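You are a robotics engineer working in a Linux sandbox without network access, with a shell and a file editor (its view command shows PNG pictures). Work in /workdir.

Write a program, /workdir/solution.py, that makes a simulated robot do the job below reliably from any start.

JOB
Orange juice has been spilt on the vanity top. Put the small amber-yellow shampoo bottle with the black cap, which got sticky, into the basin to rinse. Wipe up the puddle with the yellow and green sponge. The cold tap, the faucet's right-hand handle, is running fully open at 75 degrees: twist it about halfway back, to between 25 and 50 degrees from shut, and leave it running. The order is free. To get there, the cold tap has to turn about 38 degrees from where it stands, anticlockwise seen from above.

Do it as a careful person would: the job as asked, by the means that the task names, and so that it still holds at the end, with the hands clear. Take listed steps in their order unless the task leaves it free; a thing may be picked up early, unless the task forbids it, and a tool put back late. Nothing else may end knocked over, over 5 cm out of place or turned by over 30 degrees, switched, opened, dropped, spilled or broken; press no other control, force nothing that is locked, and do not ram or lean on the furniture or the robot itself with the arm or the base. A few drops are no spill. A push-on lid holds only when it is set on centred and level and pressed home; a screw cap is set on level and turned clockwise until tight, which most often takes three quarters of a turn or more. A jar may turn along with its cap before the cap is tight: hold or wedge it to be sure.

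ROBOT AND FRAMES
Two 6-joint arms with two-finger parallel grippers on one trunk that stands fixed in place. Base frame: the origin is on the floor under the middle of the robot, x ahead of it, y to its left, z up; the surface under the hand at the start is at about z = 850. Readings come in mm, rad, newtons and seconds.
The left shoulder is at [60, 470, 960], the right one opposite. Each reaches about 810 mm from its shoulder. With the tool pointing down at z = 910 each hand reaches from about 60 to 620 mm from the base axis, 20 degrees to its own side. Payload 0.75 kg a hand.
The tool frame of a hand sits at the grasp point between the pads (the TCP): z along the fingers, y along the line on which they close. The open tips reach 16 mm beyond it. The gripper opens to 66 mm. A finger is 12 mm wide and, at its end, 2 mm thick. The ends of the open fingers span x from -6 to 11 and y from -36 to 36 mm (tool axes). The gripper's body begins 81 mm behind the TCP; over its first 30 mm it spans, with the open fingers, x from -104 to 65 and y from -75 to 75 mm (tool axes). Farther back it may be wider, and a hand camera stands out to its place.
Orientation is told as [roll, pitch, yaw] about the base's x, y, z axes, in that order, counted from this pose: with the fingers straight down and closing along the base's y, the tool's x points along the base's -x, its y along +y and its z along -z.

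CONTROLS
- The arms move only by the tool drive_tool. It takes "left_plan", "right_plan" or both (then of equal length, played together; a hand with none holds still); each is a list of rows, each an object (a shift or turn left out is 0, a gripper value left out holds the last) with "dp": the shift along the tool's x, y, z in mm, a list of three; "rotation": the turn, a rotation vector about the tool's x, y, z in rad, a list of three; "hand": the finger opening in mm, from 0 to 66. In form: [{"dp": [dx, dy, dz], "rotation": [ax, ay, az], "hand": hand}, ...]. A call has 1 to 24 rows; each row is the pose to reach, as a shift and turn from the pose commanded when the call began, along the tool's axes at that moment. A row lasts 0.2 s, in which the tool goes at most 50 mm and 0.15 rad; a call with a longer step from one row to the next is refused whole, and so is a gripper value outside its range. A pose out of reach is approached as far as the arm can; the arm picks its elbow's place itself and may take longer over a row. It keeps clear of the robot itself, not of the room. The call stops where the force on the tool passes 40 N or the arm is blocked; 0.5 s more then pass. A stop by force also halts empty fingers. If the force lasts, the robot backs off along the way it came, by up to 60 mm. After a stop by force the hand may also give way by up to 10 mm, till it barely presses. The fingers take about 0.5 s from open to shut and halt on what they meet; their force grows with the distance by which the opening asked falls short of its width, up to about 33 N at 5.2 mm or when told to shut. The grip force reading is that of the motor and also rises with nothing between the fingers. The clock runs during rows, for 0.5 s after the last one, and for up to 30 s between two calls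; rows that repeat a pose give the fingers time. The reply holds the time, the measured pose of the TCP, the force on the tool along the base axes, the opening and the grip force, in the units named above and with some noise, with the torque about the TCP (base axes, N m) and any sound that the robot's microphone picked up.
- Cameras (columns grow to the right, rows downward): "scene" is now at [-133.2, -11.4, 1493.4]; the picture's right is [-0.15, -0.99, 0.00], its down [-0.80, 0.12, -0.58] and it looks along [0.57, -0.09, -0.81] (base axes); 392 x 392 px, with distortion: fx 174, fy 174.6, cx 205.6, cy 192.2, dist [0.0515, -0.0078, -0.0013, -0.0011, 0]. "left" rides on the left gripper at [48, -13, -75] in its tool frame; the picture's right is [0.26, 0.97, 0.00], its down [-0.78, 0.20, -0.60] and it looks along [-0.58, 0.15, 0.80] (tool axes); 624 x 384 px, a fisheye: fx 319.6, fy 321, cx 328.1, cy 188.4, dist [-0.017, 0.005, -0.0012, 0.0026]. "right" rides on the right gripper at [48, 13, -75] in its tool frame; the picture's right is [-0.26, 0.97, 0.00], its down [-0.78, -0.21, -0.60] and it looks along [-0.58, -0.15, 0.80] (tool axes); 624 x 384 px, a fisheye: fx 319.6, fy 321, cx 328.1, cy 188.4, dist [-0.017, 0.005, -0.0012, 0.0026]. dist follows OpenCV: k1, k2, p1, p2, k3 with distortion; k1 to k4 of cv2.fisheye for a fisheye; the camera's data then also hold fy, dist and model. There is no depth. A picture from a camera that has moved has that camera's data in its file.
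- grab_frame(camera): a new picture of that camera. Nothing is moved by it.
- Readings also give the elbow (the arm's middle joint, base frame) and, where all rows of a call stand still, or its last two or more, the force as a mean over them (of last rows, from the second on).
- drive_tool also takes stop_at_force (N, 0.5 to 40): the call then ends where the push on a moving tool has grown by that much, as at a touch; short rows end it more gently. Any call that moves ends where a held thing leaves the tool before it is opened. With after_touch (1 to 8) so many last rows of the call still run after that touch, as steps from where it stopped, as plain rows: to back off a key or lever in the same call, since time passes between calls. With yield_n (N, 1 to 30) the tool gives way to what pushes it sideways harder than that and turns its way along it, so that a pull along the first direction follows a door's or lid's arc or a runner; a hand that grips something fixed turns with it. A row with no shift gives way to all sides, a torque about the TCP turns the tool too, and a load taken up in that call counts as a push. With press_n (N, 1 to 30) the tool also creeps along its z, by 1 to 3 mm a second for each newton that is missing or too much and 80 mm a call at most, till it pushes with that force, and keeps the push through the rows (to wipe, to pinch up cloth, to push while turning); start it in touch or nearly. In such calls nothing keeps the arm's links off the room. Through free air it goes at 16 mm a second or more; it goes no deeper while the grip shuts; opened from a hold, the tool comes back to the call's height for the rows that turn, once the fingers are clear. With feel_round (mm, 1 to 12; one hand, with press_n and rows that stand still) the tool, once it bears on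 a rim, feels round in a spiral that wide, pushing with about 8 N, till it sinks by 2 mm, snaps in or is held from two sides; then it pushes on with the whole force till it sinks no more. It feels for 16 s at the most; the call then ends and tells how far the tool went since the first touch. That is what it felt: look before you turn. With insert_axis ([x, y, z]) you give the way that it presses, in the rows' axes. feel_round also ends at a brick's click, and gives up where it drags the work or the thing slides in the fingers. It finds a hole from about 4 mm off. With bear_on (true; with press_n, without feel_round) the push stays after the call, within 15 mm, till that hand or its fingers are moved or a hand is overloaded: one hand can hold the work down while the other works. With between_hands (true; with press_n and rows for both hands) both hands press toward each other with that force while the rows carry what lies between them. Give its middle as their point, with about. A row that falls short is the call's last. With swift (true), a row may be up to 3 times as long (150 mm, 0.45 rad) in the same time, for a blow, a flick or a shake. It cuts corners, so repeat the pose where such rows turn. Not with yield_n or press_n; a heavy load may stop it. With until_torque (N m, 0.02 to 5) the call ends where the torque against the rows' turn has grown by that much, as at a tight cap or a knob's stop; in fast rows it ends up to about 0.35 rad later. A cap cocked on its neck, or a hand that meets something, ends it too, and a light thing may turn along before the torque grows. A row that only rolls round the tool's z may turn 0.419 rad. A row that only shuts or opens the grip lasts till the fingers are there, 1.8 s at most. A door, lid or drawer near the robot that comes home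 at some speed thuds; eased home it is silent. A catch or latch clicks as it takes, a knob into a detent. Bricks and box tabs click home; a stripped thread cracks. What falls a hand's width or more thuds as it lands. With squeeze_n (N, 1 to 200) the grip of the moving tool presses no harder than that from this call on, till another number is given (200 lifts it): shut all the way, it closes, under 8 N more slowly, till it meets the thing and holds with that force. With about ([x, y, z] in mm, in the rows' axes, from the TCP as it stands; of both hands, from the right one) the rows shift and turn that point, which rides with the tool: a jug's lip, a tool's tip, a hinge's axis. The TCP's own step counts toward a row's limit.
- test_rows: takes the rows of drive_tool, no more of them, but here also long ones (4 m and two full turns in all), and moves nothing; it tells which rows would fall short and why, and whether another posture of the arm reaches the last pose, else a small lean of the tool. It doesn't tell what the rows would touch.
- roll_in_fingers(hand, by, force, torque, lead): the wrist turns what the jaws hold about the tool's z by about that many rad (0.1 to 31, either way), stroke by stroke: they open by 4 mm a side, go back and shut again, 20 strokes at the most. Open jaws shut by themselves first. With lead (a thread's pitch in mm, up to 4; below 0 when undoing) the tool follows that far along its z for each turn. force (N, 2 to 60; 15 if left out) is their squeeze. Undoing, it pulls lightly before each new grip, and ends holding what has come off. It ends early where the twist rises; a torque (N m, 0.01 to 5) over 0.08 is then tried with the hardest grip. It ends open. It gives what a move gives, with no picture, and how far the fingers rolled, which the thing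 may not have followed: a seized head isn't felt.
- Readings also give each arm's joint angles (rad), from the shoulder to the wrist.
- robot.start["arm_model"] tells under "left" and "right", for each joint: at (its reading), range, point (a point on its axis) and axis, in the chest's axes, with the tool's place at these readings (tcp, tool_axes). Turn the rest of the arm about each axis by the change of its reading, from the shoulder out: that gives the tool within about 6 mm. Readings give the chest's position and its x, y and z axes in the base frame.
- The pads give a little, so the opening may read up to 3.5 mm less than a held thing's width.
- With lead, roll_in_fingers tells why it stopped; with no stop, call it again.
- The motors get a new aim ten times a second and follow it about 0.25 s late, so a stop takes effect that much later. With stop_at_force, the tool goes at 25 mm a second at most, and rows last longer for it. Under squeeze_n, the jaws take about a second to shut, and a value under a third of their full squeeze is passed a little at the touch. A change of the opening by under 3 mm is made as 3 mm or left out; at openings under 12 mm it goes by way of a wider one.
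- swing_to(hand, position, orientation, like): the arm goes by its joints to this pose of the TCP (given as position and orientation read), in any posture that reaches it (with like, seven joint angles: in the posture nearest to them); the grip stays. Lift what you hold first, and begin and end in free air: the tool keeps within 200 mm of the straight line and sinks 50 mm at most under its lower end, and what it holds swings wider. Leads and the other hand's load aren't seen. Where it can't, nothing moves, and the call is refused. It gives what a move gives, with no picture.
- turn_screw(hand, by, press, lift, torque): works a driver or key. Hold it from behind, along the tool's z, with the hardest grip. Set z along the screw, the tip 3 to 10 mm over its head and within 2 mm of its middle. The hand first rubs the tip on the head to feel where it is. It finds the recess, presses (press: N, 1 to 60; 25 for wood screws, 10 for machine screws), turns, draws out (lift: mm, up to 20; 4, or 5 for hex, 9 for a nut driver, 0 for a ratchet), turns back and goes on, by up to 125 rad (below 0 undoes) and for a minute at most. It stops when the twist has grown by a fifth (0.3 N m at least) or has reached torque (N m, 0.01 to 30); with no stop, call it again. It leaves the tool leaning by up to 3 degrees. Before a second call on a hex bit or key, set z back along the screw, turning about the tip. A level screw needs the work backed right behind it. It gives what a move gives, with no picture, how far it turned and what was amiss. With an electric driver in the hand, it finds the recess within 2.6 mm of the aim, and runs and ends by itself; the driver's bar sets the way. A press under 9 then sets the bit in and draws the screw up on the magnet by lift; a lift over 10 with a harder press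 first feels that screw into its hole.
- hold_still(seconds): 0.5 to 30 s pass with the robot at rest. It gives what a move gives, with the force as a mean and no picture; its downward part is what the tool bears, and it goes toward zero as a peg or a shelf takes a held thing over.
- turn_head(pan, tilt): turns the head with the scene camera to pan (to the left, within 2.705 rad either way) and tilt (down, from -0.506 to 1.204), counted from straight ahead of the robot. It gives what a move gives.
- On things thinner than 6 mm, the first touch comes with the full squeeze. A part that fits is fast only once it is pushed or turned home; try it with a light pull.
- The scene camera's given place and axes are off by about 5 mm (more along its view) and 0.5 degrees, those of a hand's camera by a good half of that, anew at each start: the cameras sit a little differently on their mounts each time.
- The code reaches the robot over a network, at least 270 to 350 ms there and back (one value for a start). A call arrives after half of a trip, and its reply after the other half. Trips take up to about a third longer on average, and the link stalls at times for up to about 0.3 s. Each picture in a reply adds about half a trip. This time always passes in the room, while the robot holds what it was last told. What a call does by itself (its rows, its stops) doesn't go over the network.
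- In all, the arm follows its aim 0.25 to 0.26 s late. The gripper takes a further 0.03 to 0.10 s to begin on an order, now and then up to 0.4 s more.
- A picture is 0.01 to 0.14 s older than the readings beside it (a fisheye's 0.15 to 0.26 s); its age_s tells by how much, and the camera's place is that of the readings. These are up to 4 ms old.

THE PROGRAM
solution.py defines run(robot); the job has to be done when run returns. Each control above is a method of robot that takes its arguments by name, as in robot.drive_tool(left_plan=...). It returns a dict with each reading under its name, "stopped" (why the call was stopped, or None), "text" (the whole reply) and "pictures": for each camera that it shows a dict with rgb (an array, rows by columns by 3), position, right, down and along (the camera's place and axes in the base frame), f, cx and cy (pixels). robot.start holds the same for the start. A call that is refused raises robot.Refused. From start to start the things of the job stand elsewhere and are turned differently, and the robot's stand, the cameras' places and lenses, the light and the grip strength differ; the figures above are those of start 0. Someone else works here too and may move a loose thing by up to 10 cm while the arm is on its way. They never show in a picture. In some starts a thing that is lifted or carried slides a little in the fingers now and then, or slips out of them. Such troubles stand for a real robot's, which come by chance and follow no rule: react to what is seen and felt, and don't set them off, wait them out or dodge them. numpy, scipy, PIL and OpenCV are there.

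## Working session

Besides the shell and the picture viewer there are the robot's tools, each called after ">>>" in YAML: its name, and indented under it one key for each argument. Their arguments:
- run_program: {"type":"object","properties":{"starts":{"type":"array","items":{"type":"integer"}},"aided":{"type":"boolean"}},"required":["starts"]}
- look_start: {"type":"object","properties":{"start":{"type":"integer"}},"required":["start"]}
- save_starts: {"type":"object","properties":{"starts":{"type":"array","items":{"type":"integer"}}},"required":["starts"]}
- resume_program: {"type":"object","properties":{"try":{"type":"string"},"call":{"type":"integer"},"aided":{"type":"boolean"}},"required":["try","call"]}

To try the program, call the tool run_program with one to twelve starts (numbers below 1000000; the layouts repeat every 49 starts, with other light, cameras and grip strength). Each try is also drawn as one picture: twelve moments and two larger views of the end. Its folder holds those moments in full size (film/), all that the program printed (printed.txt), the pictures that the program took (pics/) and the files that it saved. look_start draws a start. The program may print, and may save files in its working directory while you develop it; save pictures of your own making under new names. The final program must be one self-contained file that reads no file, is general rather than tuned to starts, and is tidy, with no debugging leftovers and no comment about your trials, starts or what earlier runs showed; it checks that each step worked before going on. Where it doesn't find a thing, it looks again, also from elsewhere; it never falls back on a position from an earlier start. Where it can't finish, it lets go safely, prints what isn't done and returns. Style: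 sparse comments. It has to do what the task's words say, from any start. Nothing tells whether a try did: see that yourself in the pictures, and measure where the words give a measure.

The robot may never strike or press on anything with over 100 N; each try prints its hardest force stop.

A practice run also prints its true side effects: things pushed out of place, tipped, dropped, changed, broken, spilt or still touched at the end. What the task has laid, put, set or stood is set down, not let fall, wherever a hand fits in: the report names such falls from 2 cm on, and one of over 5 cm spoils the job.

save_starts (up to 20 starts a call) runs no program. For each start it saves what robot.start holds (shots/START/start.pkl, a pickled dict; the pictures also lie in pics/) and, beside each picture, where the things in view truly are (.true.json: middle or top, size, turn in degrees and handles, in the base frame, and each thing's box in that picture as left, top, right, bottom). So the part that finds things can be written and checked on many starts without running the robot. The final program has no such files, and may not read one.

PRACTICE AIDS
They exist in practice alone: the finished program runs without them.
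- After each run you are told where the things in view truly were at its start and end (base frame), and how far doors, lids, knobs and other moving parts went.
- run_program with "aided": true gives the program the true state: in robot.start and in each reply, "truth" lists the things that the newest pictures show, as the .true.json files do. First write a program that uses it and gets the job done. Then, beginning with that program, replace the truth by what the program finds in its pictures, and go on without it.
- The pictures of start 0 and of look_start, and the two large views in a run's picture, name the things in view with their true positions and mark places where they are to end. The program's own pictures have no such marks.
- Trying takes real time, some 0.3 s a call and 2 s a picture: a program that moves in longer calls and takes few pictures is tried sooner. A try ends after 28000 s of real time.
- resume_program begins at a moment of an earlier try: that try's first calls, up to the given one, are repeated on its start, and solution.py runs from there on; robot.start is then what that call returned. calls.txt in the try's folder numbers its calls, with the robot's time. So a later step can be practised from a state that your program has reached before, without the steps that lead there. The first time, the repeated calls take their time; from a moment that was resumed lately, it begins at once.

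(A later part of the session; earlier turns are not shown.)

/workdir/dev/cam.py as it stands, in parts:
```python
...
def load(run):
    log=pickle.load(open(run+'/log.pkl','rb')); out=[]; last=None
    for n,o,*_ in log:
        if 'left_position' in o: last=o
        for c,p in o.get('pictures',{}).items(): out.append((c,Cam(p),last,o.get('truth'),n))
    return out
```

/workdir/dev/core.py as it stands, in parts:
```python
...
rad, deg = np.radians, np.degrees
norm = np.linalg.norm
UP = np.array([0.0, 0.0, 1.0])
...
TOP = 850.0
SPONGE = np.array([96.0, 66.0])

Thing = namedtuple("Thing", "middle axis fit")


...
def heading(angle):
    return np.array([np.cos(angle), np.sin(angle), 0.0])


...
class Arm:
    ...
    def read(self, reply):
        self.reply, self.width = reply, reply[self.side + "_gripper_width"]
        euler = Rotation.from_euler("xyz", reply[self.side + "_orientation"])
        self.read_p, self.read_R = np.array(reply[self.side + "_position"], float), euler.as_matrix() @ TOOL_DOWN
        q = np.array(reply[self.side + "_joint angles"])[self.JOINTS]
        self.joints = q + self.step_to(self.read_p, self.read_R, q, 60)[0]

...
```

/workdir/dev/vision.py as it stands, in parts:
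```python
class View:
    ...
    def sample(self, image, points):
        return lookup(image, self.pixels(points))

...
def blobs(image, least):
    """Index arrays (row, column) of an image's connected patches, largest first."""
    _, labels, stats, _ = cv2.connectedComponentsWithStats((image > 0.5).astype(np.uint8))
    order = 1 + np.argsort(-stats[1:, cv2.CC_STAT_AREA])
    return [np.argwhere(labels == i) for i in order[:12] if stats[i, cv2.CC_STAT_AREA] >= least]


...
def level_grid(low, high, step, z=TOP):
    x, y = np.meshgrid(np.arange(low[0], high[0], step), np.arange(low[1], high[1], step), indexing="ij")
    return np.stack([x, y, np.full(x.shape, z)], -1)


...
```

```bash
cd /workdir; for f in xc.py x10.py x9.py x4.py proxy.py lib.py go.sh; do echo "=== $f"; cat dev/$f; done; python3 tab.py
```

```text
=== xc.py

np.set_printoptions(precision=1,suppress=True,linewidth=200)
class X:
    def __init__(s,robot):
        s.robot=robot; s.L,s.R=Arm(robot,'left'),Arm(robot,'right'); s.S=Survey(robot,[s.L,s.R]); s.T={}
        s.note(robot.start)
    def note(s,r):
        t=r.get('truth',[])
        if isinstance(t,dict): t=t.get('things',t)
        for x in t: s.T[x['name']]=x
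    def look(s,a):
        r=s.robot.grab_frame(camera=a.side); s.note(r); v=s.S.add(a,r['pictures'][a.side])
        print('  look',a.side,v.matched,'true',v.tool_p,'res',a.shift,deg(turn_of(a.twist)),'dq',deg(a.offset))
        return v
    def scene(s):
        r=s.robot.grab_frame(camera='scene'); s.note(r)
    def show(s,a,tag=''):
        r=a.reply; print(tag,a.side,'p',a.pose()[0],'F',r[a.side+'_force'],'w',a.width,'g',r[a.side+'_grasp_force'],r['stopped'],'t',r['clock'])
    def begin(s):
        s.R.go(np.array([330,-330,1060.]),attitude(rad(20))); s.look(s.R)
        s.L.go(np.array([330,220,1060.]),attitude(0)); s.look(s.L)
        s.R.go(np.array([380,-200,1060.]),attitude(rad(0))); s.look(s.R)
        s.L.go(np.array([450,150,1050.]),attitude(0)); s.look(s.L)
        s.S.calibrate()
    def orange(s,v,low=(440,-300),high=(660,-60)):
        g=level_grid(low,high,1.0); c=v.sample(v.rgb,g).astype(float)+8
        m=((c[...,0]>1.3*c[...,1])&(c[...,1]>1.25*c[...,2])&(c[...,0]>90)).astype(np.uint8)
        m=cv2.morphologyEx(m,cv2.MORPH_OPEN,np.ones((3,3)))
        pts=g[m>0]
        print('  orange',len(pts),*( (pts.mean(0),pts.min(0),pts.max(0)) if len(pts) else ()))
        return pts
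    def sponge(s):
        t=s.T['sponge']; c=np.array(t['corners']); e=max((c[1]-c[0])[:2],(c[2]-c[1])[:2],key=norm)
        return np.array(t['centre']),(np.arctan2(e[1],e[0])+np.pi/2)%np.pi-np.pi/2
=== x10.py
def run(robot):
    x=X(robot); x.begin(); L=x.L; R=x.R
    print(x.T['cold tap'])
    P=np.array(x.T['cold tap']['pivot'],float); P[2]=917
    def gaze(c,dist,dyaw=0):
        d=c-L.shoulder; yaw=np.arctan2(d[1],d[0])+rad(dyaw)
        for lean in range(0,60,2):
            A=attitude(yaw,rad(lean)); p=c-A@(np.array([48,-13,-75])+dist*np.array([-.338,.133,.932]))
            if L.spare(p,A)>12: break
        print('lean',lean,p)
        return p,A
    def pose(a,back=0):
        F=P+48*heading(rad(a))-UP*5
        for yaw in np.arange(10,-30,-1):
            A=attitude(rad(yaw),rad(62)); p=F-A@[2.5,33,16]
            if L.spare(p,A)>8: break
        return p-back*A[:,2],A
    R.go(np.array([330,-330,1060.]),attitude(rad(20)))
    def views():
        L.go(*gaze(P+[-20,-10,0],300,0)); x.look(L)
        L.go(*gaze(P+[-20,-10,0],210,0)); x.look(L)
        L.go(*gaze(P+[-20,-10,0],240,25)); x.look(L)
    views()
    p,A=pose(176,70); L.go(p+UP*30,A)
    p,A=pose(176,35); L.go(p,A,within=2); x.look(L)
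    p,A=pose(176); L.go(p,A,step=10,within=2); x.look(L); x.show(L)
    for a in range(184,225,8):
        p,A=pose(a); L.go(p,A,step=4); x.show(L,a); x.look(L); F=L.pose()[0]+L.pose()[1]@[2.5,33,16]-P; print('   tip',F,round(deg(np.arctan2(F[1],F[0]))%360),'lever',270-x.T['cold tap']['now'])
    p,A=pose(208); L.go(p,A,step=6)
    p,A=pose(208,70); L.go(p+UP*30,A)
    views()
    L.go(np.array([330,330,1060.]),attitude(0))
=== x9.py
def run(robot):
    x=X(robot); x.begin(); R=x.R; L=x.L
    L.go(np.array([330,330,1060.]),attitude(0))
    def look(): 
        r=robot.grab_frame(camera='right'); x.note(r); return x.S.add(R,r['pictures']['right'])
    def gaze(c,dist=250):
        d=c-R.shoulder; yaw=np.arctan2(d[1],d[0])
        for lean in range(0,60,2):
            A=attitude(yaw,rad(lean)); p=c-A@(np.array([48,13,-75])+dist*np.array([-.338,-.133,.932]))
            if R.spare(p,A)>15: break
        return p,A
    def go(p,A,**k):
        for _ in range(4):
            s=R.go(p,A,**k)
            if not s: break
            print('   stop',s)
    go(*gaze(np.array([520,-100,850.]))); v=look(); sp=find_sponge(v)
    go(*gaze(np.array([548,-143,850.]),210)); look()
    P=np.array([551,-146,850.])
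    d=P-R.shoulder; yaw=np.arctan2(d[1],d[0]); A=attitude(yaw,rad(30)); tip=A@[2.5,0,16]
    def at(c,z): return np.r_[c[:2],z]-tip,A
    def stroke(sp,t,z,k):
        w=(t-sp.middle); n=norm(w); w/=n; c0,y0=x.sponge()
        go(*at(sp.middle-k*w,893)); go(*at(sp.middle-k*w,z),step=8,within=3); z0=(R.pose()[0]+tip)[2]; p0=R.pose()[0]
        go(*at(t-k*w,z),step=12); p1=R.pose()[0]; look(); top=x.T['sponge']['top_z']; F=R.reply['right_force']
        go(*at(t-k*w,900)); go(np.r_[t[:2],882]-tip-A[:,2]*62,A); s2=find_sponge(look()); c1,y1=x.sponge()
        lag=(p1-p0)-(c1-c0)
        print('dir %4.0f rel.sponge %4.0f len %3.0f z0 %.0f z1 %.0f top %.0f lag %5.1f side %5.1f dyaw %4.0f'%(deg((np.arctan2(w[1],w[0])-yaw+np.pi)%(2*np.pi)-np.pi),deg(np.arccos(abs(w@heading(y0)))),n,z0,(p1+tip)[2],top,lag@w,lag@np.cross(UP,w),(deg(y1-y0)+90)%180-90),F,s2 and (s2.middle-c1)[:2],s2 and round(s2.fit,2))
        return s2
    for w,z,k in ((24,870,12),(24,864,12),(6,868,12),(36,868,8)):
        print('====',w,z,k); R.grip(w); go(np.r_[sp.middle[:2],882]-tip-A[:,2]*62,A)
        for a in (-90,90,180,0,135,-45,-135,45):
            sp=stroke(sp,P+55*heading(yaw+rad(a)),z,k)
            if not sp: return
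        sp=stroke(sp,P+np.array([-60,100,0]),z,k)
        R.grip(66); go(*gaze(P,210)); look()
    R.read(robot.hold_still(seconds=30)); look(); go(*gaze(P,150)); look()
=== x4.py
def run(robot):
    x=X(robot); x.begin(); R=x.R; L=x.L; B='small shampoo bottle'
    D=np.array(x.T['basin']['top']); L.go(np.array([330,330,1060.]),attitude(0))
    b=np.array(x.T[B]['centre']); d=b-R.shoulder; yaw=np.arctan2(d[1],d[0]); A=attitude(yaw,rad(20))
    g=np.r_[b[:2],903]-2.5*A[:,0]
    R.go(g+UP*110,A); x.look(R); R.go(g+UP*62,A,within=2); x.look(R); R.go(g,A,step=10); x.show(R); x.look(R)
    R.grip(0,squeeze_n=14); x.show(R,'grip'); x.look(R); print(x.T[B]); z=R.pose()[0][2]
    R.go(g+UP*50,A); x.show(R,'lift'); x.look(R); print(x.T[B])
    s=np.array([330,70,903.]); d=s-R.shoulder; A=attitude(np.arctan2(d[1],d[0]),rad(20))
    R.go(s+UP*50,A); x.look(R); print(x.T[B]); R.go(np.r_[s[:2],z+14],A); x.show(R,'above')
    R.go(np.r_[s[:2],z-10],A,step=2,stop_at_force=4); x.show(R,'down'); x.look(R); print(x.T[B])
    R.grip(66); x.look(R); print(x.T[B]); R.go(R.pose()[0]+UP*90,A); R.go(np.array([330,-300,1030.]),attitude(rad(20)))
    b=np.array(x.T[B]['centre']); A=attitude(rad(-60)); g=np.r_[b[:2],905]-2.5*A[:,0]
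    L.go(g+UP*110,A); x.look(L); L.go(g+UP*62,A,within=2); x.look(L); L.go(g,A,step=10); x.show(L); x.look(L)
    L.grip(0,squeeze_n=14); x.show(L,'grip'); x.look(L); print(x.T[B]); h=L.pose()[0][2]-850
    L.go(g+UP*25,A); x.look(L); print(x.T[B])
    A=attitude(rad(-90)); s=D+[-5,45,0]
    L.go(np.r_[s[:2],930],A); x.look(L); x.scene(); L.go(np.r_[s[:2],682+h+40],A,within=3); x.look(L); x.show(L,'above'); print(x.T[B])
    L.go(np.r_[s[:2],682+h-10],A,step=2.2,stop_at_force=4); x.show(L,'down'); x.look(L); x.scene(); print(x.T[B])
    L.grip(45); x.look(L); print(x.T[B]); L.grip(66); x.look(L); print(x.T[B])
    L.go(np.r_[s[:2],960],A); x.look(L); print(x.T[B]); L.go(np.array([330,330,1060.]),attitude(0))
    R.go(np.array([500,-185,1000.]),attitude(0)); v=x.look(R); pts=x.orange(v); P=pts.mean(0)
    c,yaw=x.sponge(); print(c,deg(yaw)); A=attitude(yaw,rad(25)); g=np.r_[c[:2],873]-2.5*A[:,0]-8*heading(yaw)
    R.go(g+UP*100,A); x.look(R)
    R.go(g+UP*34,A,within=1.5); x.look(R); x.show(R)
    R.go(g,A,step=10); x.show(R); x.look(R); print(x.T['sponge'])
    R.grip(34); x.show(R,'grip'); x.look(R); print(x.T['sponge']); z=R.pose()[0][2]
    R.go(g+UP*30,A); x.show(R,'lift'); x.look(R); print(x.T['sponge'])
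    d=P-R.shoulder; r0=norm(d[:2]); a0=np.arctan2(d[1],d[0])
    def at(dr,ds,dz): 
        a=a0+ds/r0; return np.r_[(R.shoulder+(r0+dr-8)*heading(a))[:2],z+dz],attitude(a,rad(25))
    R.go(*at(0,-85,25)); R.go(*at(0,-85,-6),step=5); x.show(R,'down'); x.look(R); print(x.T['sponge'])
    R.follow([at(0,s,-6) for s in range(-70,1,14)]); x.show(R,'mid'); x.look(R); print(x.T['sponge'])
    R.follow([at(0,s,-6) for s in range(14,71,14)]); x.show(R,'end'); x.look(R); print(x.T['sponge'])
    R.go(*at(0,70,30)); x.look(R); R.go(*at(-100,-170,60)); x.look(R)
    L.go(np.array([430,10,1050.]),attitude(rad(-45),rad(20))); x.orange(x.look(L)); L.go(np.array([330,330,1060.]),attitude(0))
    R.go(g+UP*30,A); R.go(g,A,step=6); R.grip(66); R.go(g+UP*100,A); x.look(R)
    R.go(np.array([500,-185,1000.]),attitude(0)); v=x.look(R); pts=x.orange(v)
=== proxy.py

import pickle as _pickle, traceback as _tb
class _Proxy:
    def __init__(s, robot):
        s._r=robot; s.start=robot.start; s.Refused=robot.Refused; s.log=[('start',robot.start,{})]
    def __getattr__(s, name):
        f=getattr(s._r,name)
        def g(**k):
            o=f(**k); s.log.append((name,o,k)); return o
        return g
_inner=run
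def run(robot):
    p=_Proxy(robot)
    try: _inner(p)
    finally: _pickle.dump(p.log,open('log.pkl','wb'))
=== lib.py
import pickle, numpy as np, json, time, sys
from PIL import Image
np.set_printoptions(precision=1,suppress=True,linewidth=220)
class Fake:
    def __init__(s,st): s.start=st
def replay(run,upto=None,calib=6):
    log=pickle.load(open(run+'/log.pkl','rb')); r=Fake(log[0][1])
    A={h:Arm(r,h) for h in('left','right')}; S=Survey(r,list(A.values()))
    for n,o,*k in log[1:upto]:
        if 'left_position' in o:
            for a in A.values(): a.read(o)
        for c,p in o.get('pictures',{}).items():
            if c in A:
                S.add(A[c],p)
                if len(S.views)==calib: S.calibrate()
    return S,A,log
=== go.sh
#!/bin/bash
cd /workdir; f=$1; shift; cat dev/core.py dev/vision.py $(ls dev/find.py dev/job.py 2>/dev/null) dev/lib.py $f > /tmp/u_$$.py; python3 /tmp/u_$$.py "$@"
0 bot [477.0, -236.0, 893.0] [32.0, 32.0, 86.0] sp [608.0, -70.0, 866.0] 882.0 60 89 170 tap [745.0, 167.0, 910.0] [[699.0, 155.0, 917.0]] 75.0 basin [513.0, 220.0, 682.0] -90.0 [] [-0.152, 0.951]
1 bot [452.0, -236.0, 893.0] [32.0, 32.0, 86.0] sp [402.0, -27.0, 866.0] 882.0 61 90 153 tap [745.0, 217.0, 910.0] [[699.0, 205.0, 917.0]] 75.0 basin [513.0, 270.0, 682.0] -90.0 ['drain stopper'] [0.11, 0.723]
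2 bot [329.0, -92.0, 893.0] [32.0, 32.0, 86.0] sp [420.0, -117.0, 866.0] 882.0 90 60 156 tap [745.0, 167.0, 910.0] [[699.0, 154.0, 917.0]] 75.0 basin [513.0, 220.0, 682.0] -90.0 [] [0.152, 0.963]
3 bot [363.0, -263.0, 893.0] [32.0, 32.0, 86.0] sp [348.0, -92.0, 866.0] 882.0 90 59 148 tap [745.0, 217.0, 910.0] [[699.0, 204.0, 917.0]] 75.0 basin [513.0, 270.0, 682.0] -90.0 ['drain stopper', 'sanitiser pump'] [-0.089, 0.84]
4 bot [352.0, -176.0, 893.0] [32.0, 32.0, 86.0] sp [401.0, -56.0, 866.0] 882.0 59 90 173 tap [745.0, 217.0, 910.0] [[699.0, 205.0, 917.0]] 75.0 basin [513.0, 270.0, 682.0] -90.0 ['drain stopper'] [0.021, 0.667]
5 bot [363.0, -268.0, 893.0] [32.0, 32.0, 86.0] sp [390.0, -88.0, 866.0] 882.0 60 89 115 tap [745.0, 217.0, 910.0] [[699.0, 204.0, 917.0]] 75.0 basin [513.0, 270.0, 682.0] -90.0 ['drain stopper', 'hot tap', 'drain knob', 'sanitiser pump', 'hand sanitiser bottle'] [-0.087, 0.71]
6 bot [432.0, -309.0, 893.0] [32.0, 32.0, 86.0] sp [442.0, -77.0, 866.0] 882.0 59 90 165 tap [745.0, 167.0, 910.0] [[699.0, 154.0, 917.0]] 75.0 basin [513.0, 220.0, 682.0] -90.0 ['drain stopper'] [-0.01, 0.812]
7 bot [413.0, -69.0, 893.0] [32.0, 32.0, 86.0] sp [515.0, -26.0, 866.0] 882.0 89 60 139 tap [745.0, 217.0, 910.0] [[699.0, 205.0, 917.0]] 75.0 basin [513.0, 270.0, 682.0] -90.0 ['drain stopper'] [0.091, 0.785]
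8 bot [514.0, -119.0, 893.0] [32.0, 32.0, 86.0] sp [421.0, -95.0, 866.0] 882.0 60 90 130 tap [745.0, 167.0, 910.0] [[699.0, 155.0, 917.0]] 75.0 basin [513.0, 220.0, 682.0] -90.0 ['drain stopper', 'hot tap', 'drain knob'] [-0.07, 0.887]
9 bot [331.0, -193.0, 893.0] [32.0, 32.0, 86.0] sp [561.0, -82.0, 866.0] 882.0 61 90 158 tap [745.0, 167.0, 910.0] [[699.0, 155.0, 917.0]] 75.0 basin [513.0, 220.0, 682.0] -90.0 ['drain stopper'] [0.042, 0.737]
10 bot [361.0, -91.0, 893.0] [32.0, 32.0, 86.0] sp [525.0, -30.0, 866.0] 882.0 89 60 148 tap [745.0, 217.0, 910.0] [[699.0, 205.0, 917.0]] 75.0 basin [513.0, 270.0, 682.0] -90.0 [] [0.157, 0.759]
11 bot [415.0, -170.0, 893.0] [32.0, 32.0, 86.0] sp [384.0, -21.0, 866.0] 882.0 89 60 122 tap [745.0, 217.0, 910.0] [[699.0, 205.0, 917.0]] 75.0 basin [513.0, 270.0, 682.0] -90.0 ['drain stopper', 'hot tap'] [-0.023, 0.927]
12 bot [413.0, -245.0, 893.0] [32.0, 32.0, 86.0] sp [399.0, -122.0, 866.0] 882.0 60 90 111 tap [745.0, 217.0, 910.0] [[699.0, 204.0, 917.0]] 75.0 basin [513.0, 270.0, 682.0] -90.0 ['sanitiser pump'] [0.028, 0.841]
13 bot [358.0, -289.0, 893.0] [32.0, 32.0, 86.0] sp [411.0, -84.0, 866.0] 882.0 89 60 100 tap [745.0, 167.0, 910.0] [[699.0, 155.0, 917.0]] 75.0 basin [513.0, 220.0, 682.0] -90.0 ['drain stopper'] [-0.166, 0.941]
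14 bot [374.0, -250.0, 893.0] [32.0, 32.0, 86.0] sp [347.0, -51.0, 866.0] 882.0 90 60 94 tap [745.0, 217.0, 910.0] [[699.0, 204.0, 917.0]] 75.0 basin [513.0, 270.0, 682.0] -90.0 [] [0.021, 0.885]
15 bot [463.0, -150.0, 893.0] [32.0, 32.0, 86.0] sp [412.0, -44.0, 866.0] 882.0 89 60 91 tap [745.0, 217.0, 910.0] [[699.0, 204.0, 917.0]] 75.0 basin [513.0, 270.0, 682.0] -90.0 ['sanitiser pump'] [0.033, 0.892]
16 bot [401.0, -115.0, 893.0] [32.0, 32.0, 86.0] sp [434.0, -32.0, 866.0] 882.0 90 60 166 tap [745.0, 217.0, 910.0] [[699.0, 204.0, 917.0]] 75.0 basin [513.0, 270.0, 682.0] -90.0 [] [-0.016, 0.719]
17 bot [492.0, -37.0, 893.0] [32.0, 32.0, 86.0] sp [371.0, -33.0, 866.0] 882.0 89 60 124 tap [745.0, 217.0, 910.0] [[699.0, 205.0, 917.0]] 75.0 basin [513.0, 270.0, 682.0] -90.0 ['drain stopper', 'hot tap', 'drain knob', 'sanitiser pump', 'hand sanitiser bottle'] [0.19, 0.62]
18 bot [410.0, -152.0, 893.0] [32.0, 32.0, 86.0] sp [629.0, -21.0, 866.0] 882.0 60 90 109 tap [795.0, 217.0, 910.0] [[749.0, 205.0, 917.0]] 75.0 basin [563.0, 270.0, 682.0] -90.0 ['drain stopper'] [0.045, 0.777]
19 bot [366.0, -238.0, 893.0] [32.0, 32.0, 86.0] sp [419.0, -104.0, 866.0] 882.0 90 60 142 tap [745.0, 217.0, 910.0] [[699.0, 205.0, 917.0]] 75.0 basin [513.0, 270.0, 682.0] -90.0 ['drain stopper', 'sanitiser pump'] [0.028, 0.822]
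20 bot [469.0, -253.0, 893.0] [32.0, 32.0, 86.0] sp [358.0, -23.0, 866.0] 882.0 89 60 175 tap [745.0, 217.0, 910.0] [[699.0, 204.0, 917.0]] 75.0 basin [513.0, 270.0, 682.0] -90.0 ['drain stopper', 'hot tap', 'drain knob', 'sanitiser pump', 'hand sanitiser bottle'] [0.068, 0.625]
21 bot [334.0, -141.0, 893.0] [32.0, 32.0, 86.0] sp [506.0, -43.0, 866.0] 882.0 89 60 177 tap [745.0, 217.0, 910.0] [[699.0, 204.0, 917.0]] 75.0 basin [513.0, 270.0, 682.0] -90.0 ['drain stopper', 'sanitiser pump', 'hot tap', 'drain knob'] [0.002, 0.696]
22 bot [345.0, -163.0, 893.0] [32.0, 32.0, 86.0] sp [542.0, -33.0, 866.0] 882.0 60 90 156 tap [745.0, 217.0, 910.0] [[699.0, 205.0, 917.0]] 75.0 basin [513.0, 270.0, 682.0] -90.0 ['drain stopper', 'sanitiser pump'] [0.033, 0.775]
23 bot [389.0, -205.0, 893.0] [32.0, 32.0, 86.0] sp [354.0, -40.0, 866.0] 882.0 90 60 107 tap [745.0, 217.0, 910.0] [[699.0, 205.0, 917.0]] 75.0 basin [513.0, 270.0, 682.0] -90.0 [] [-0.031, 0.873]
24 bot [365.0, -189.0, 893.0] [32.0, 32.0, 86.0] sp [383.0, -48.0, 866.0] 882.0 60 90 159 tap [745.0, 217.0, 910.0] [[699.0, 204.0, 917.0]] 75.0 basin [513.0, 270.0, 682.0] -90.0 ['drain stopper'] [-0.086, 0.658]
25 bot [373.0, -48.0, 893.0] [32.0, 32.0, 86.0] sp [467.0, -50.0, 866.0] 882.0 59 89 167 tap [745.0, 217.0, 910.0] [[699.0, 204.0, 917.0]] 75.0 basin [513.0, 270.0, 682.0] -90.0 ['drain stopper'] [0.072, 0.653]
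26 bot [425.0, -136.0, 893.0] [32.0, 32.0, 86.0] sp [430.0, -33.0, 866.0] 882.0 90 60 145 tap [745.0, 217.0, 910.0] [[699.0, 204.0, 917.0]] 75.0 basin [513.0, 270.0, 682.0] -90.0 ['drain stopper'] [0.035, 0.843]
27 bot [415.0, -211.0, 893.0] [32.0, 32.0, 86.0] sp [454.0, -40.0, 866.0] 882.0 90 60 94 tap [745.0, 217.0, 910.0] [[699.0, 205.0, 917.0]] 75.0 basin [513.0, 270.0, 682.0] -90.0 ['drain stopper', 'sanitiser pump'] [0.138, 0.71]
28 bot [386.0, -186.0, 893.0] [32.0, 32.0, 86.0] sp [421.0, -47.0, 866.0] 882.0 90 60 151 tap [745.0, 217.0, 910.0] [[699.0, 204.0, 917.0]] 75.0 basin [513.0, 270.0, 682.0] -90.0 ['drain stopper', 'hot tap', 'drain knob', 'sanitiser pump', 'hand sanitiser bottle'] [0.065, 0.862]
29 bot [322.0, -48.0, 893.0] [32.0, 32.0, 86.0] sp [420.0, -42.0, 866.0] 882.0 60 91 101 tap [745.0, 217.0, 910.0] [[699.0, 204.0, 917.0]] 75.0 basin [513.0, 270.0, 682.0] -90.0 ['drain stopper', 'hot tap', 'drain knob', 'sanitiser pump'] [0.017, 0.901]
```

View /workdir/start0/pics/000_scene.png

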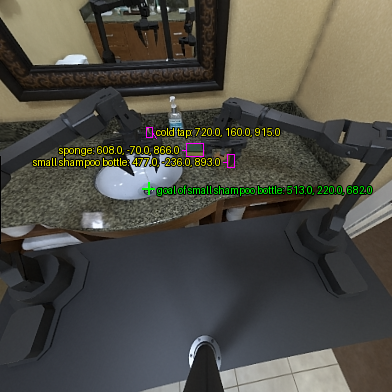

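```bash
cd /workdir; ls runs; ls runs/016_start2 runs/016_start2/pics; cat dev/u16.py; cat dev/u14.py; cat dev/u10.py; cat dev/mont.py; ls shots/0 shots/0/pics; cat shots/0/pics/*scene.true.json | head -c 3500
```

```text
002_start1
004_start0
005_start3
005_start8
006_start3
007_start4
008_start0
009_start3
010_start3
011_start3
012_start3
013_start21
014_start21
015_start21
016_start17
016_start18
016_start2
016_start5
runs/016_start2:
calls.txt
film
film.png
log.pkl
pics
printed.txt
solution.py

runs/016_start2/pics:
000_left.json
000_left.png
000_right.json
000_right.png
000_scene.json
000_scene.png
002_right.json
002_right.png
005_left.json
005_left.png
007_right.json
007_right.png
010_left.json
010_left.png
014_left.json
014_left.png
016_left.json
016_left.png
019_left.json
019_left.png
027_left.json
027_left.png
031_left.json
031_left.png
033_left.json
033_left.png
035_left.json
035_left.png
038_left.json
038_left.png
040_left.json
040_left.png
043_left.json
043_left.png
045_left.json
045_left.png
050_left.json
050_left.png
053_left.json
053_left.png
055_left.json
055_left.png
D=pickle.load(open('/tmp/tap.pkl','rb')); rows=[]
def sphere_score(v,img,pts,r,rings):
    ray=pts-v.p; ray/=norm(ray,axis=-1,keepdims=True)
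    side=np.cross(ray,UP); side/=norm(side,axis=-1,keepdims=True); up=np.cross(side,ray)
    def ring(k,angles): return np.mean([v.sample(img,pts+k*(np.cos(a)*up+np.sin(a)*side)) for a in rad(angles)],0)
    return (ring(r*.75,np.arange(0,360,45))+ring(r*.3,np.arange(0,360,90)))/2-ring(r*1.6,rings)
for run,(V,piv,now) in D.items():
    for ids in ((6,7,8),(-3,-2,-1)):
        g=np.stack(np.meshgrid(*[np.arange(-14,14.1,.5)]*2,np.arange(920,934,.5),indexing='ij'),-1)+np.r_[piv[:2],0]
        s=sum(sphere_score(V[i],np.clip(V[i].warm,0,.4)*np.clip(V[i].light+.3,0,.6),g,5,np.arange(-90,91,30)) for i in ids)
        at=np.unravel_index(np.argmax(s),s.shape); f=g[at]
        print(run,'finial',f-np.r_[piv[:2],0],s[at])
        lever=195 if ids[0]==6 else 270-now
        row=[]
        for i in ids:
            v=V[i]; c=v.pixels(np.r_[f[:2]+[-20,-20],900]).astype(int); k=3
            shine=np.clip(v.light-1.5*np.minimum(v.warm,0),0,.8)
            im=v.rgb if 1 else 0
            ims=[]
            for im in (v.rgb,np.repeat((shine*300).clip(0,255).astype(np.uint8)[...,None],3,2)):
                im=np.pad(im,((80,80),(80,80),(0,0)))[c[1]+80-60:c[1]+80+60,c[0]+80-60:c[0]+80+60]
                im=cv2.resize(im,None,fx=k,fy=k,interpolation=cv2.INTER_CUBIC)
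                for P,col in [(f,(255,0,0))]+[(np.r_[f[:2],917]+r*heading(rad(lever)),(0,255,0)) for r in (10,30,47.5,60)]+[(np.r_[f[:2],852]+20*heading(a),(255,0,255)) for a in rad(np.arange(60,270,30))]:
                    u=(v.pixels(P)-c+60+.5)*k-.5; cv2.circle(im,tuple(np.round(u).astype(int).tolist()),2,col,-1)
                ims.append(im[::-1,::-1])
            row+=ims
        rows.append(np.hstack(row))
Image.fromarray(np.vstack(rows[:6])).save('/tmp/m.png')
import pickle
out={}
for run in ['016_start2','016_start18','016_start5','016_start17']:
    S,A,log=replay('runs/'+run)
    T={t['name']:t for t in log[-2][1]['truth']} if 'truth' in log[-2][1] else {}
    piv=None
    for n,o,*k in log:
        for t in o.get('truth',[]):
            if t['name']=='cold tap': piv=np.array(t['pivot'],float); now=t['now']
    for v in S.views: v.arm=v.arm.side; v.marks=None
    out[run]=(S.views,piv,now)
pickle.dump(out,open('/tmp/tap.pkl','wb'))
tiles=[]
def draw(v,sp,b):
    im=v.rgb.copy()
    if sp:
        n=np.cross(UP,sp.axis); pts=[sp.middle+UP*29+a*48*sp.axis+c*33*n for a,c in((1,1),(1,-1),(-1,-1),(-1,1))]
        for i in range(4): cv2.polylines(im,[v.pixels(np.linspace(pts[i],pts[i-1],8)).round().astype(np.int32)],False,(255,0,255))
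    if b:
        e1=np.cross(b.axis,[.3,.5,.1]); e1/=norm(e1); e2=np.cross(b.axis,e1); a=np.linspace(0,6.283,20)[:,None]
        for h,r in((0,16),(66,16),(89,12)): cv2.polylines(im,[v.pixels(b.middle+(h-44)*b.axis+r*(np.cos(a)*e1+np.sin(a)*e2)).round().astype(np.int32)],False,(0,255,255))
    return im[::-1,::-1]
if __name__=='__main__' and len(sys.argv)==1:
  for s in range(30):
    st=pickle.load(open(f'shots/{s}/start.pkl','rb')); r=Fake(st); A=[Arm(r,h) for h in('left','right')]; S=Survey(r,A)
    T={x['name']:x for x in json.load(open(f'shots/{s}/pics/000_scene.true.json'))['things']}
    for v in S.views:
        t=time.time(); sp=find_sponge(v); t1=time.time(); b=find_bottle(v)
        print(s,v.arm.side[0],'%.2f %.2f'%(t1-t,time.time()-t1),sp and ((sp.middle-T['sponge']['centre'])[:2],round(float(sp.fit),2)),b and (b.middle-T['small shampoo bottle']['centre'],b.axis,round(float(b.fit),2)))
        if v.arm.side=='right' and s<12: tiles.append(np.hstack([draw(v,sp,b)[120:,150:500],(np.stack([v.amber,v.body,v.cap],-1)*255).astype(np.uint8)[::-1,::-1][120:,150:500]]))
  Image.fromarray(np.vstack([np.hstack(tiles[i:i+3]) for i in range(0,12,3)])).save('/tmp/m.png')
import sys
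from PIL import Image, ImageDraw
out,cols=sys.argv[1],int(sys.argv[2]); fs=sys.argv[3:]
ims=[Image.open(f).convert('RGB') for f in fs]
w=max(i.width for i in ims); h=max(i.height for i in ims)
W=Image.new('RGB',(w*cols,h*((len(ims)+cols-1)//cols)))
for k,(f,i) in enumerate(zip(fs,ims)):
    if f.endswith(('_left.png','_right.png')): i=i.rotate(180)
    ImageDraw.Draw(i).text((3,3),f.split('/')[-1] if len(set(x.rsplit('/',1)[0] for x in fs))==1 else f[-32:],fill=(255,255,0))
    W.paste(i,(w*(k%cols),h*(k//cols)))
W.save(out)
shots/0:
pics
start.pkl

shots/0/pics:
000_left.json
000_left.png
000_left.true.json
000_right.json
000_right.png
000_right.true.json
000_scene.json
000_scene.png
000_scene.true.json
{"time_s": 0.0, "things": [{"name": "small shampoo bottle", "centre": [477.0, -236.0, 893.0], "size": [32.0, 32.0, 86.0], "yaw": 89.0, "tilt": 0, "foot_top_z": [850.0, 936.0], "box": [227, 154, 234, 167]}, {"name": "basin", "top": [513.0, 220.0, 682.0], "size": [170.0, 137.0], "yaw": -90.0}, {"name": "sponge", "centre": [608.0, -70.0, 866.0], "corners": [[645.0, -31.0, 853.0], [586.0, -21.0, 853.0], [571.0, -109.0, 879.0], [630.0, -119.0, 853.0]], "top_z": 882.0, "box": [186, 143, 203, 156]}, {"name": "cold tap", "centre": [720.0, 160.0, 915.0], "handles": [[699.0, 155.0, 917.0]], "moves": "turns", "axis": [0.0, 0.0, -1.0], "pivot": [745.0, 167.0, 910.0], "now": 75.0, "shut_open": [0.0, 75.0], "box": [146, 127, 152, 137]}, {"name": "lid", "centre": [477.0, -236.0, 932.0], "size": [24.0, 24.0, 14.0], "yaw": 89.0, "tilt": 0, "foot_top_z": [925.0, 939.0]}]}
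```

```bash
cd /workdir; python3 dev/mont.py /tmp/m.png 3 runs/016_start2/pics/{000_left,000_right,002_right,005_left,007_right,010_left,014_left,016_left,019_left,027_left,045_left,053_left}.png
```

```text
(no output)
```

View /tmp/m.png

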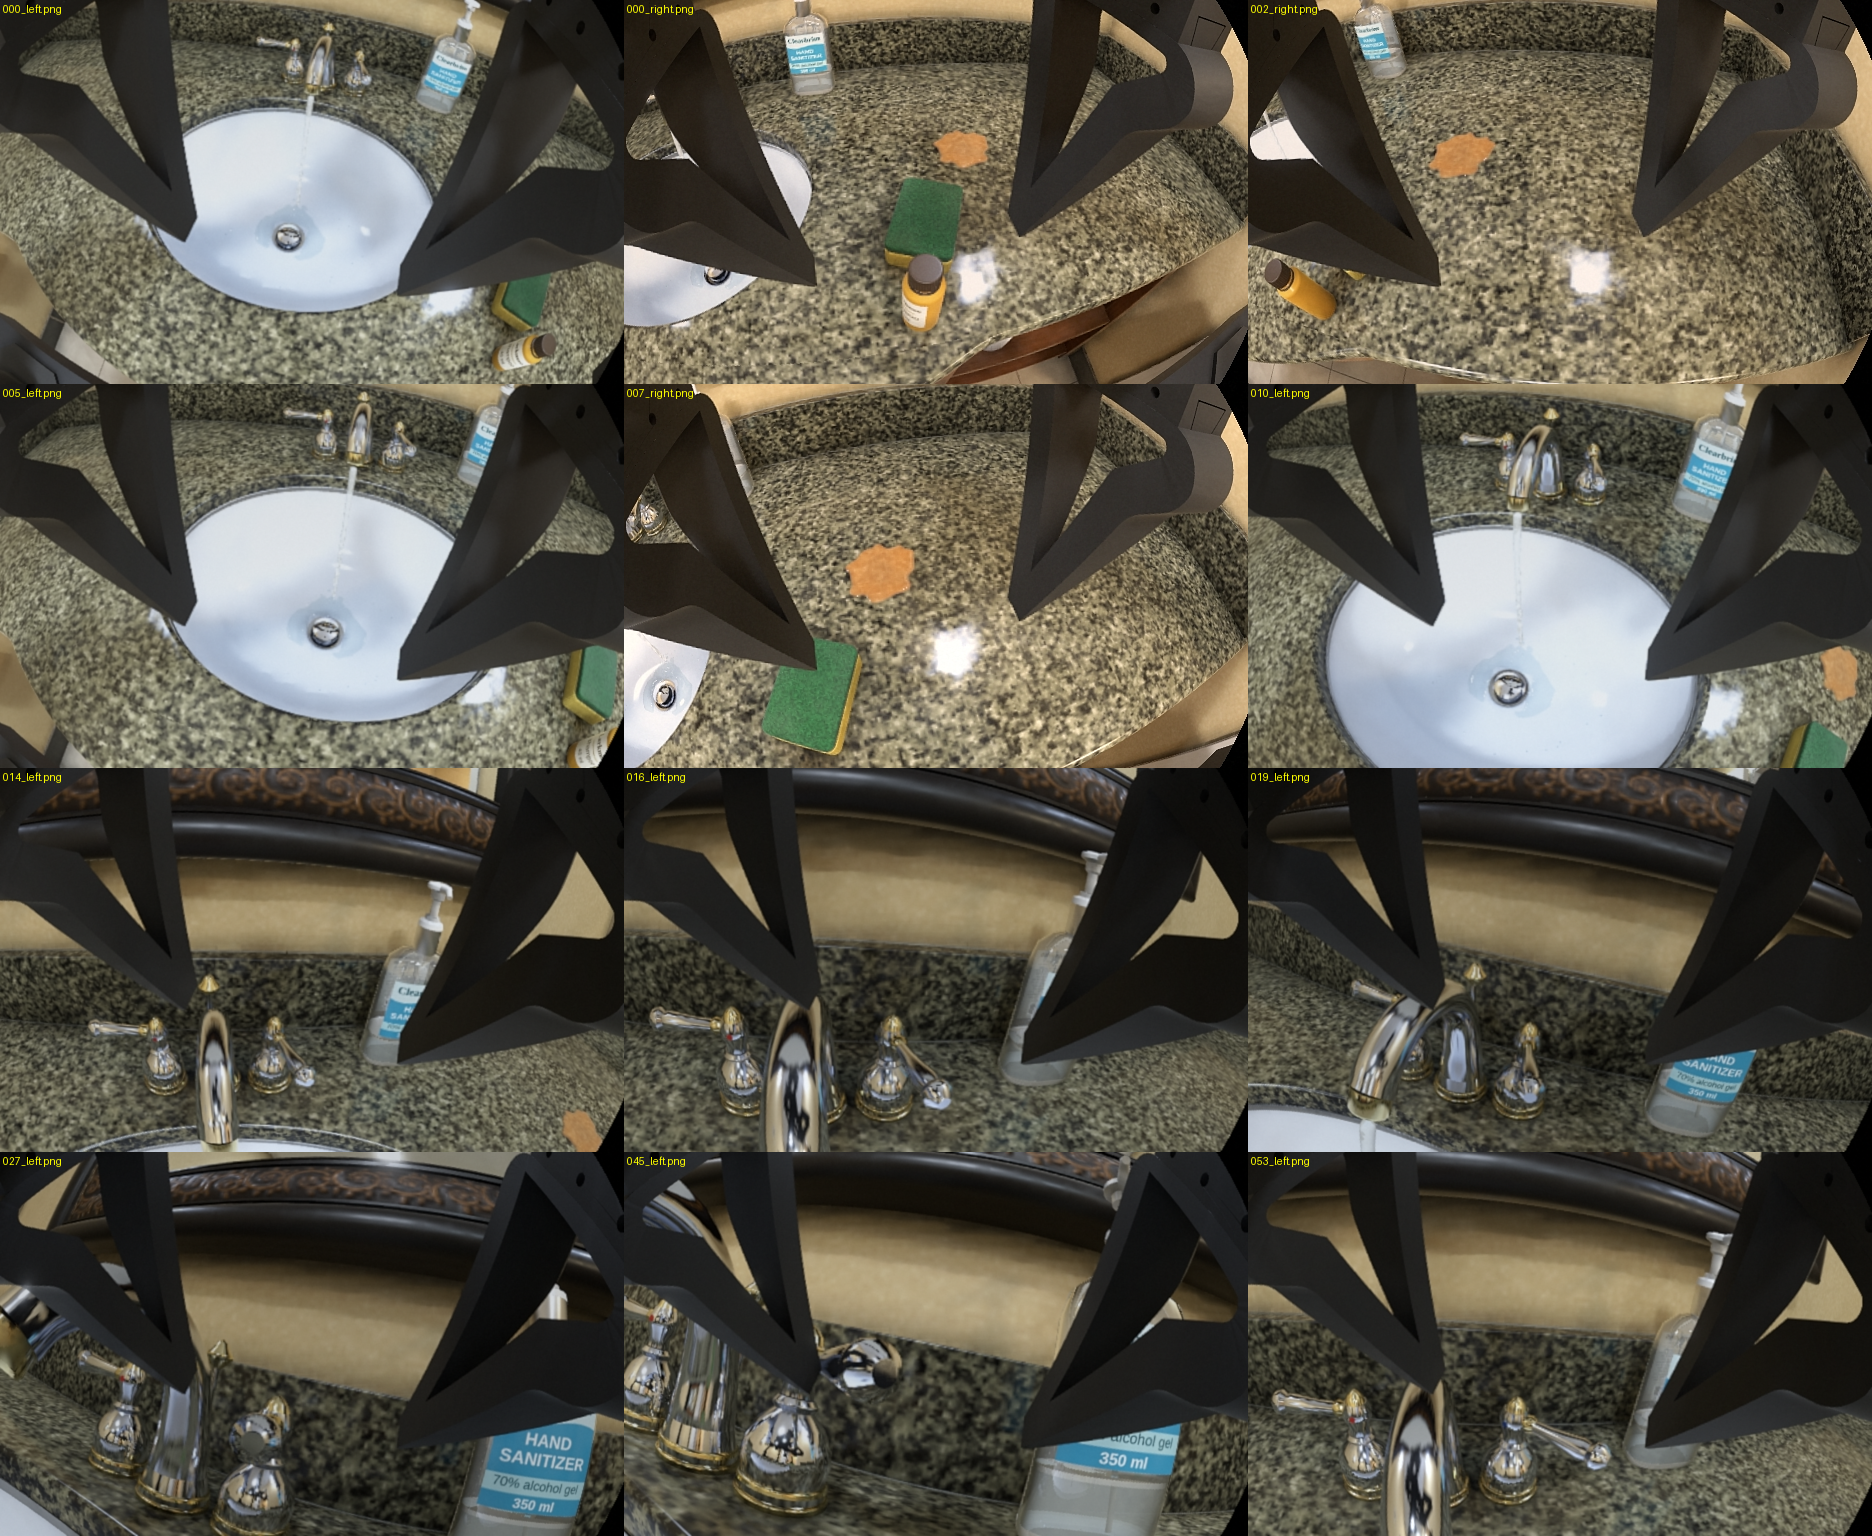

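```bash
cd /workdir; cp dev/find.py /tmp/find_old.py
python3 - <<'E'
s=open('dev/core.py').read()
s=s.replace("SPONGE = np.array([96.0, 66.0])\n","SPONGE = np.array([96.0, 66.0])\nBOWL = np.array([160.0, 200.0])\nBOWL_FLOOR = 682.0\n")
open('dev/core.py','w').write(s)
E
cat >> dev/find.py <<'E'


def find_basin(views):
    """Middle of the white oval bowl."""
    grid = level_grid([100, -300], [1000, 800], 4, TOP - 15)
    evidence = np.mean([view.sample(view.white - view.clear * (1 - view.white), grid) for view in views], 0)
    oval = (norm(level_grid([-220, -220], [221, 221], 4)[..., :2] / BOWL, axis=-1) < 1).astype(np.float32)
    scores = cv2.filter2D(evidence, -1, oval / oval.sum(), borderType=cv2.BORDER_CONSTANT)
    at = np.unravel_index(np.argmax(scores), scores.shape)
    return np.r_[grid[at][:2], TOP] if scores[at] > 0.3 else None


def find_juice(view, low, high, least):
    """Points of the juice patches, of at least this area, that lie on the stone within these bounds."""
    grid = level_grid(low, high, 1.0)
    juice = view.sample(view.juice, grid)
    stone = view.sample(view.clear * (np.abs(view.red) < 0.12) * (np.abs(view.warm) < 0.2), grid)
    points = [np.zeros((0, 3))]
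    for blob in blobs(juice, least):
        patch = np.zeros(juice.shape, np.uint8)
        patch[tuple(blob.T)] = 1
        border = cv2.dilate(patch, np.ones((25, 25))) > cv2.dilate(patch, np.ones((11, 11)))
        if stone[border].mean() > 0.5:
            points.append(grid[patch > 0])
    return np.vstack(points)


def ball_scores(view, image, middles, radius, sides):
    """How much balls at these middles stand out in an image against what lies on the given sides of them."""
    rays = (middles - view.p) / norm(middles - view.p, axis=-1, keepdims=True)
    across = np.cross(rays, UP) / norm(rays[..., :2], axis=-1, keepdims=True)
    upward = np.cross(across, rays)

    def ring(size, angles):
        return np.mean([view.sample(image, middles + size * radius * (np.cos(a) * upward + np.sin(a) * across))
                        for a in rad(angles)], 0)

    return (ring(0.75, np.arange(0, 360, 45)) + ring(0.3, np.arange(0, 360, 90))) / 2 - ring(1.6, sides)


def find_tap(views, near):
    """The brass finial on the tap's axis, and the heading of the chrome lever under it."""
    grid = np.array([level_grid(near - 25, near + 25, 0.7, z) for z in TOP + np.arange(73, 81.5)])
    scores = np.mean([ball_scores(view, np.clip(view.warm, 0, 0.4) * np.clip(view.light + 0.3, 0, 0.6), grid, 5,
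                                  np.arange(-90, 91, 30)) for view in views], 0)
    finial = grid[np.unravel_index(np.argmax(scores), scores.shape)]
    axes = np.array([heading(a) for a in rad(np.arange(185, 275, 0.5))])
    levers = 0
    for view in views:
        shine = np.clip(view.light - 1.5 * np.minimum(view.warm, 0), 0, 0.8)
        levers += ball_scores(view, shine, finial - 8 * UP + 61 * axes, 8.5, np.arange(0, 360, 30)) / len(views)
    print(scores.max(), levers.max(), np.sort(levers[np.abs(np.arange(len(levers))-np.argmax(levers))>20])[-1])
    return Thing(finial, axes[np.argmax(levers)], levers.max()) if scores.max() > 0.03 else None
E
cat > dev/u18.py <<'E'
D=pickle.load(open('/tmp/tap.pkl','rb'))
for run,(V,piv,now) in D.items():
    b=find_basin([V[0],V[3],V[5]]); print(run,'basin',b,b[:2]+[232,-53]-piv[:2])
    for v in V[:6]:
        j=find_juice(v,b+[-220,-750,0],b+[240,-180,0],300); print('   juice',v.arm,len(j),j.mean(0) if len(j) else '')
    for ids in ((6,7,8),(-3,-2,-1),(6,7),(-3,-2)):
        t0=time.time(); t=find_tap([V[i] for i in ids],b+[232,-53,0])
        print('  tap',t.middle-np.r_[piv[:2],0],270-deg(np.arctan2(t.axis[1],t.axis[0]))%360,75 if ids[0]==6 else now,round(time.time()-t0,1))
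    for i in (6,7,8): print(V[i].tool_p-np.r_[piv[:2],0],V[i].tool_R[:,2])
E
dev/go.sh dev/u18.py
```

```text
016_start2 basin [512. 216. 850.] [-1. -4.]
   juice left 0 
   juice right 4575 [ 553.7 -207.3  850. ]
   juice right 4439 [ 553.8 -207.1  850. ]
   juice left 0 
   juice right 4481 [ 553.7 -207.6  850. ]
   juice left 4271 [ 552.7 -208.   850. ]
0.075951725 0.57037157 0.066119894
  tap [ -3.6  -6.6 929. ] 76.50000000000003 75 0.1
0.071274735 0.48319685 0.16057688
  tap [ -0.8  -5.2 927. ] 45.50000000000003 46.1 0.1
0.07422692 0.5846307 0.066062406
  tap [ -0.8  -7.3 927. ] 76.50000000000003 75 0.1
0.080518395 0.45938712 0.22449005
  tap [ -5.7  -3.8 931. ] 43.5 46.1 0.1
[-160.6   26.2 1065.7] [ 0.4 -0.2 -0.9]
[-106.6   12.9 1006.1] [ 0.5 -0.2 -0.8]
[-138.3  -30.6 1014.3] [ 0.6 -0.  -0.8]
016_start18 basin [556. 260. 850.] [ -7. -10.]
   juice left 0 
   juice right 4462 [ 601.8 -158.1  850. ]
   juice right 4822 [ 584.5 -156.9  850. ]
   juice left 0 
   juice right 4530 [ 601.6 -157.7  850. ]
   juice left 3444 [ 594.4 -157.9  850. ]
0.067663714 0.5029057 0.0007421368
  tap [ -5.4  -7.7 930. ] 74.00000000000003 75 0.1
0.06477286 0.4937588 0.1369948
  tap [ -4.7  -7.7 930. ] 46.5 44.5 0.1
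0.07180725 0.54319835 0.0025208741
  tap [ -5.4  -7.7 930. ] 75.49999999999997 75 0.1
0.06971643 0.4618907 0.34198636
  tap [ -6.1  -7.7 930. ] 43.00000000000003 44.5 0.1
[-175.8   18.8 1056.4] [ 0.5 -0.2 -0.9]
[-112.1    6.8  996.7] [ 0.6 -0.2 -0.8]
[-141.9  -40.3 1005.7] [ 0.7  0.  -0.7]
016_start5 basin [500. 268. 850.] [-13.  -2.]
   juice left 0 
   juice right 4631 [ 547.6 -148.9  850. ]
   juice right 4433 [ 547.2 -148.1  850. ]
   juice left 0 
   juice right 4472 [ 547.4 -148.1  850. ]
   juice left 4428 [ 547.3 -148.2  850. ]
0.07900879 0.50880134 0.002740389
  tap [ -5.8   1.7 925. ] 76.50000000000003 75 0.1
0.092208944 0.4482659 0.09514916
  tap [ -5.8   2.4 924. ] 26.5 26.9 0.1
0.07510243 0.56227267 9.352894e-05
  tap [-11.4   3.1 928. ] 75.49999999999997 75 0.1
0.10521783 0.4300192 0.07096537
  tap [-10.7   3.8 927. ] 24.5 26.9 0.1
[-156.7   15.3 1071.2] [ 0.4 -0.2 -0.9]
[ -99.9    3.5 1009.4] [ 0.5 -0.2 -0.9]
[-131.   -36.9 1023.8] [ 0.6  0.  -0.8]
016_start17 basin [512. 268. 850.] [-1. -2.]
   juice left 0 
   juice right 4759 [ 553.4 -151.4  850. ]
   juice right 4325 [ 554.5 -152.   850. ]
   juice left 0 
   juice right 4431 [ 553.5 -151.2  850. ]
   juice left 3655 [ 551.6 -155.1  850. ]
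0.087154925 0.55808306 0.0039273608
  tap [ -2.9   0.3 928. ] 74.50000000000003 75 0.1
0.0837205 0.46589696 0.117341146
  tap [ -1.5  -1.8 927. ] 36.5 36.5 0.1
0.10354687 0.5811341 0.0012398656
  tap [ -7.1   1.  931. ] 74.50000000000003 75 0.1
0.09467613 0.461583 0.18257597
  tap [ -4.3  -1.1 929. ] 34.5 36.5 0.1
[-156.1   14.6 1065.1] [ 0.4 -0.2 -0.9]
[-102.7    2.6 1015.3] [ 0.5 -0.2 -0.9]
[-130.4  -37.3 1019.6] [ 0.6  0.  -0.8]
```

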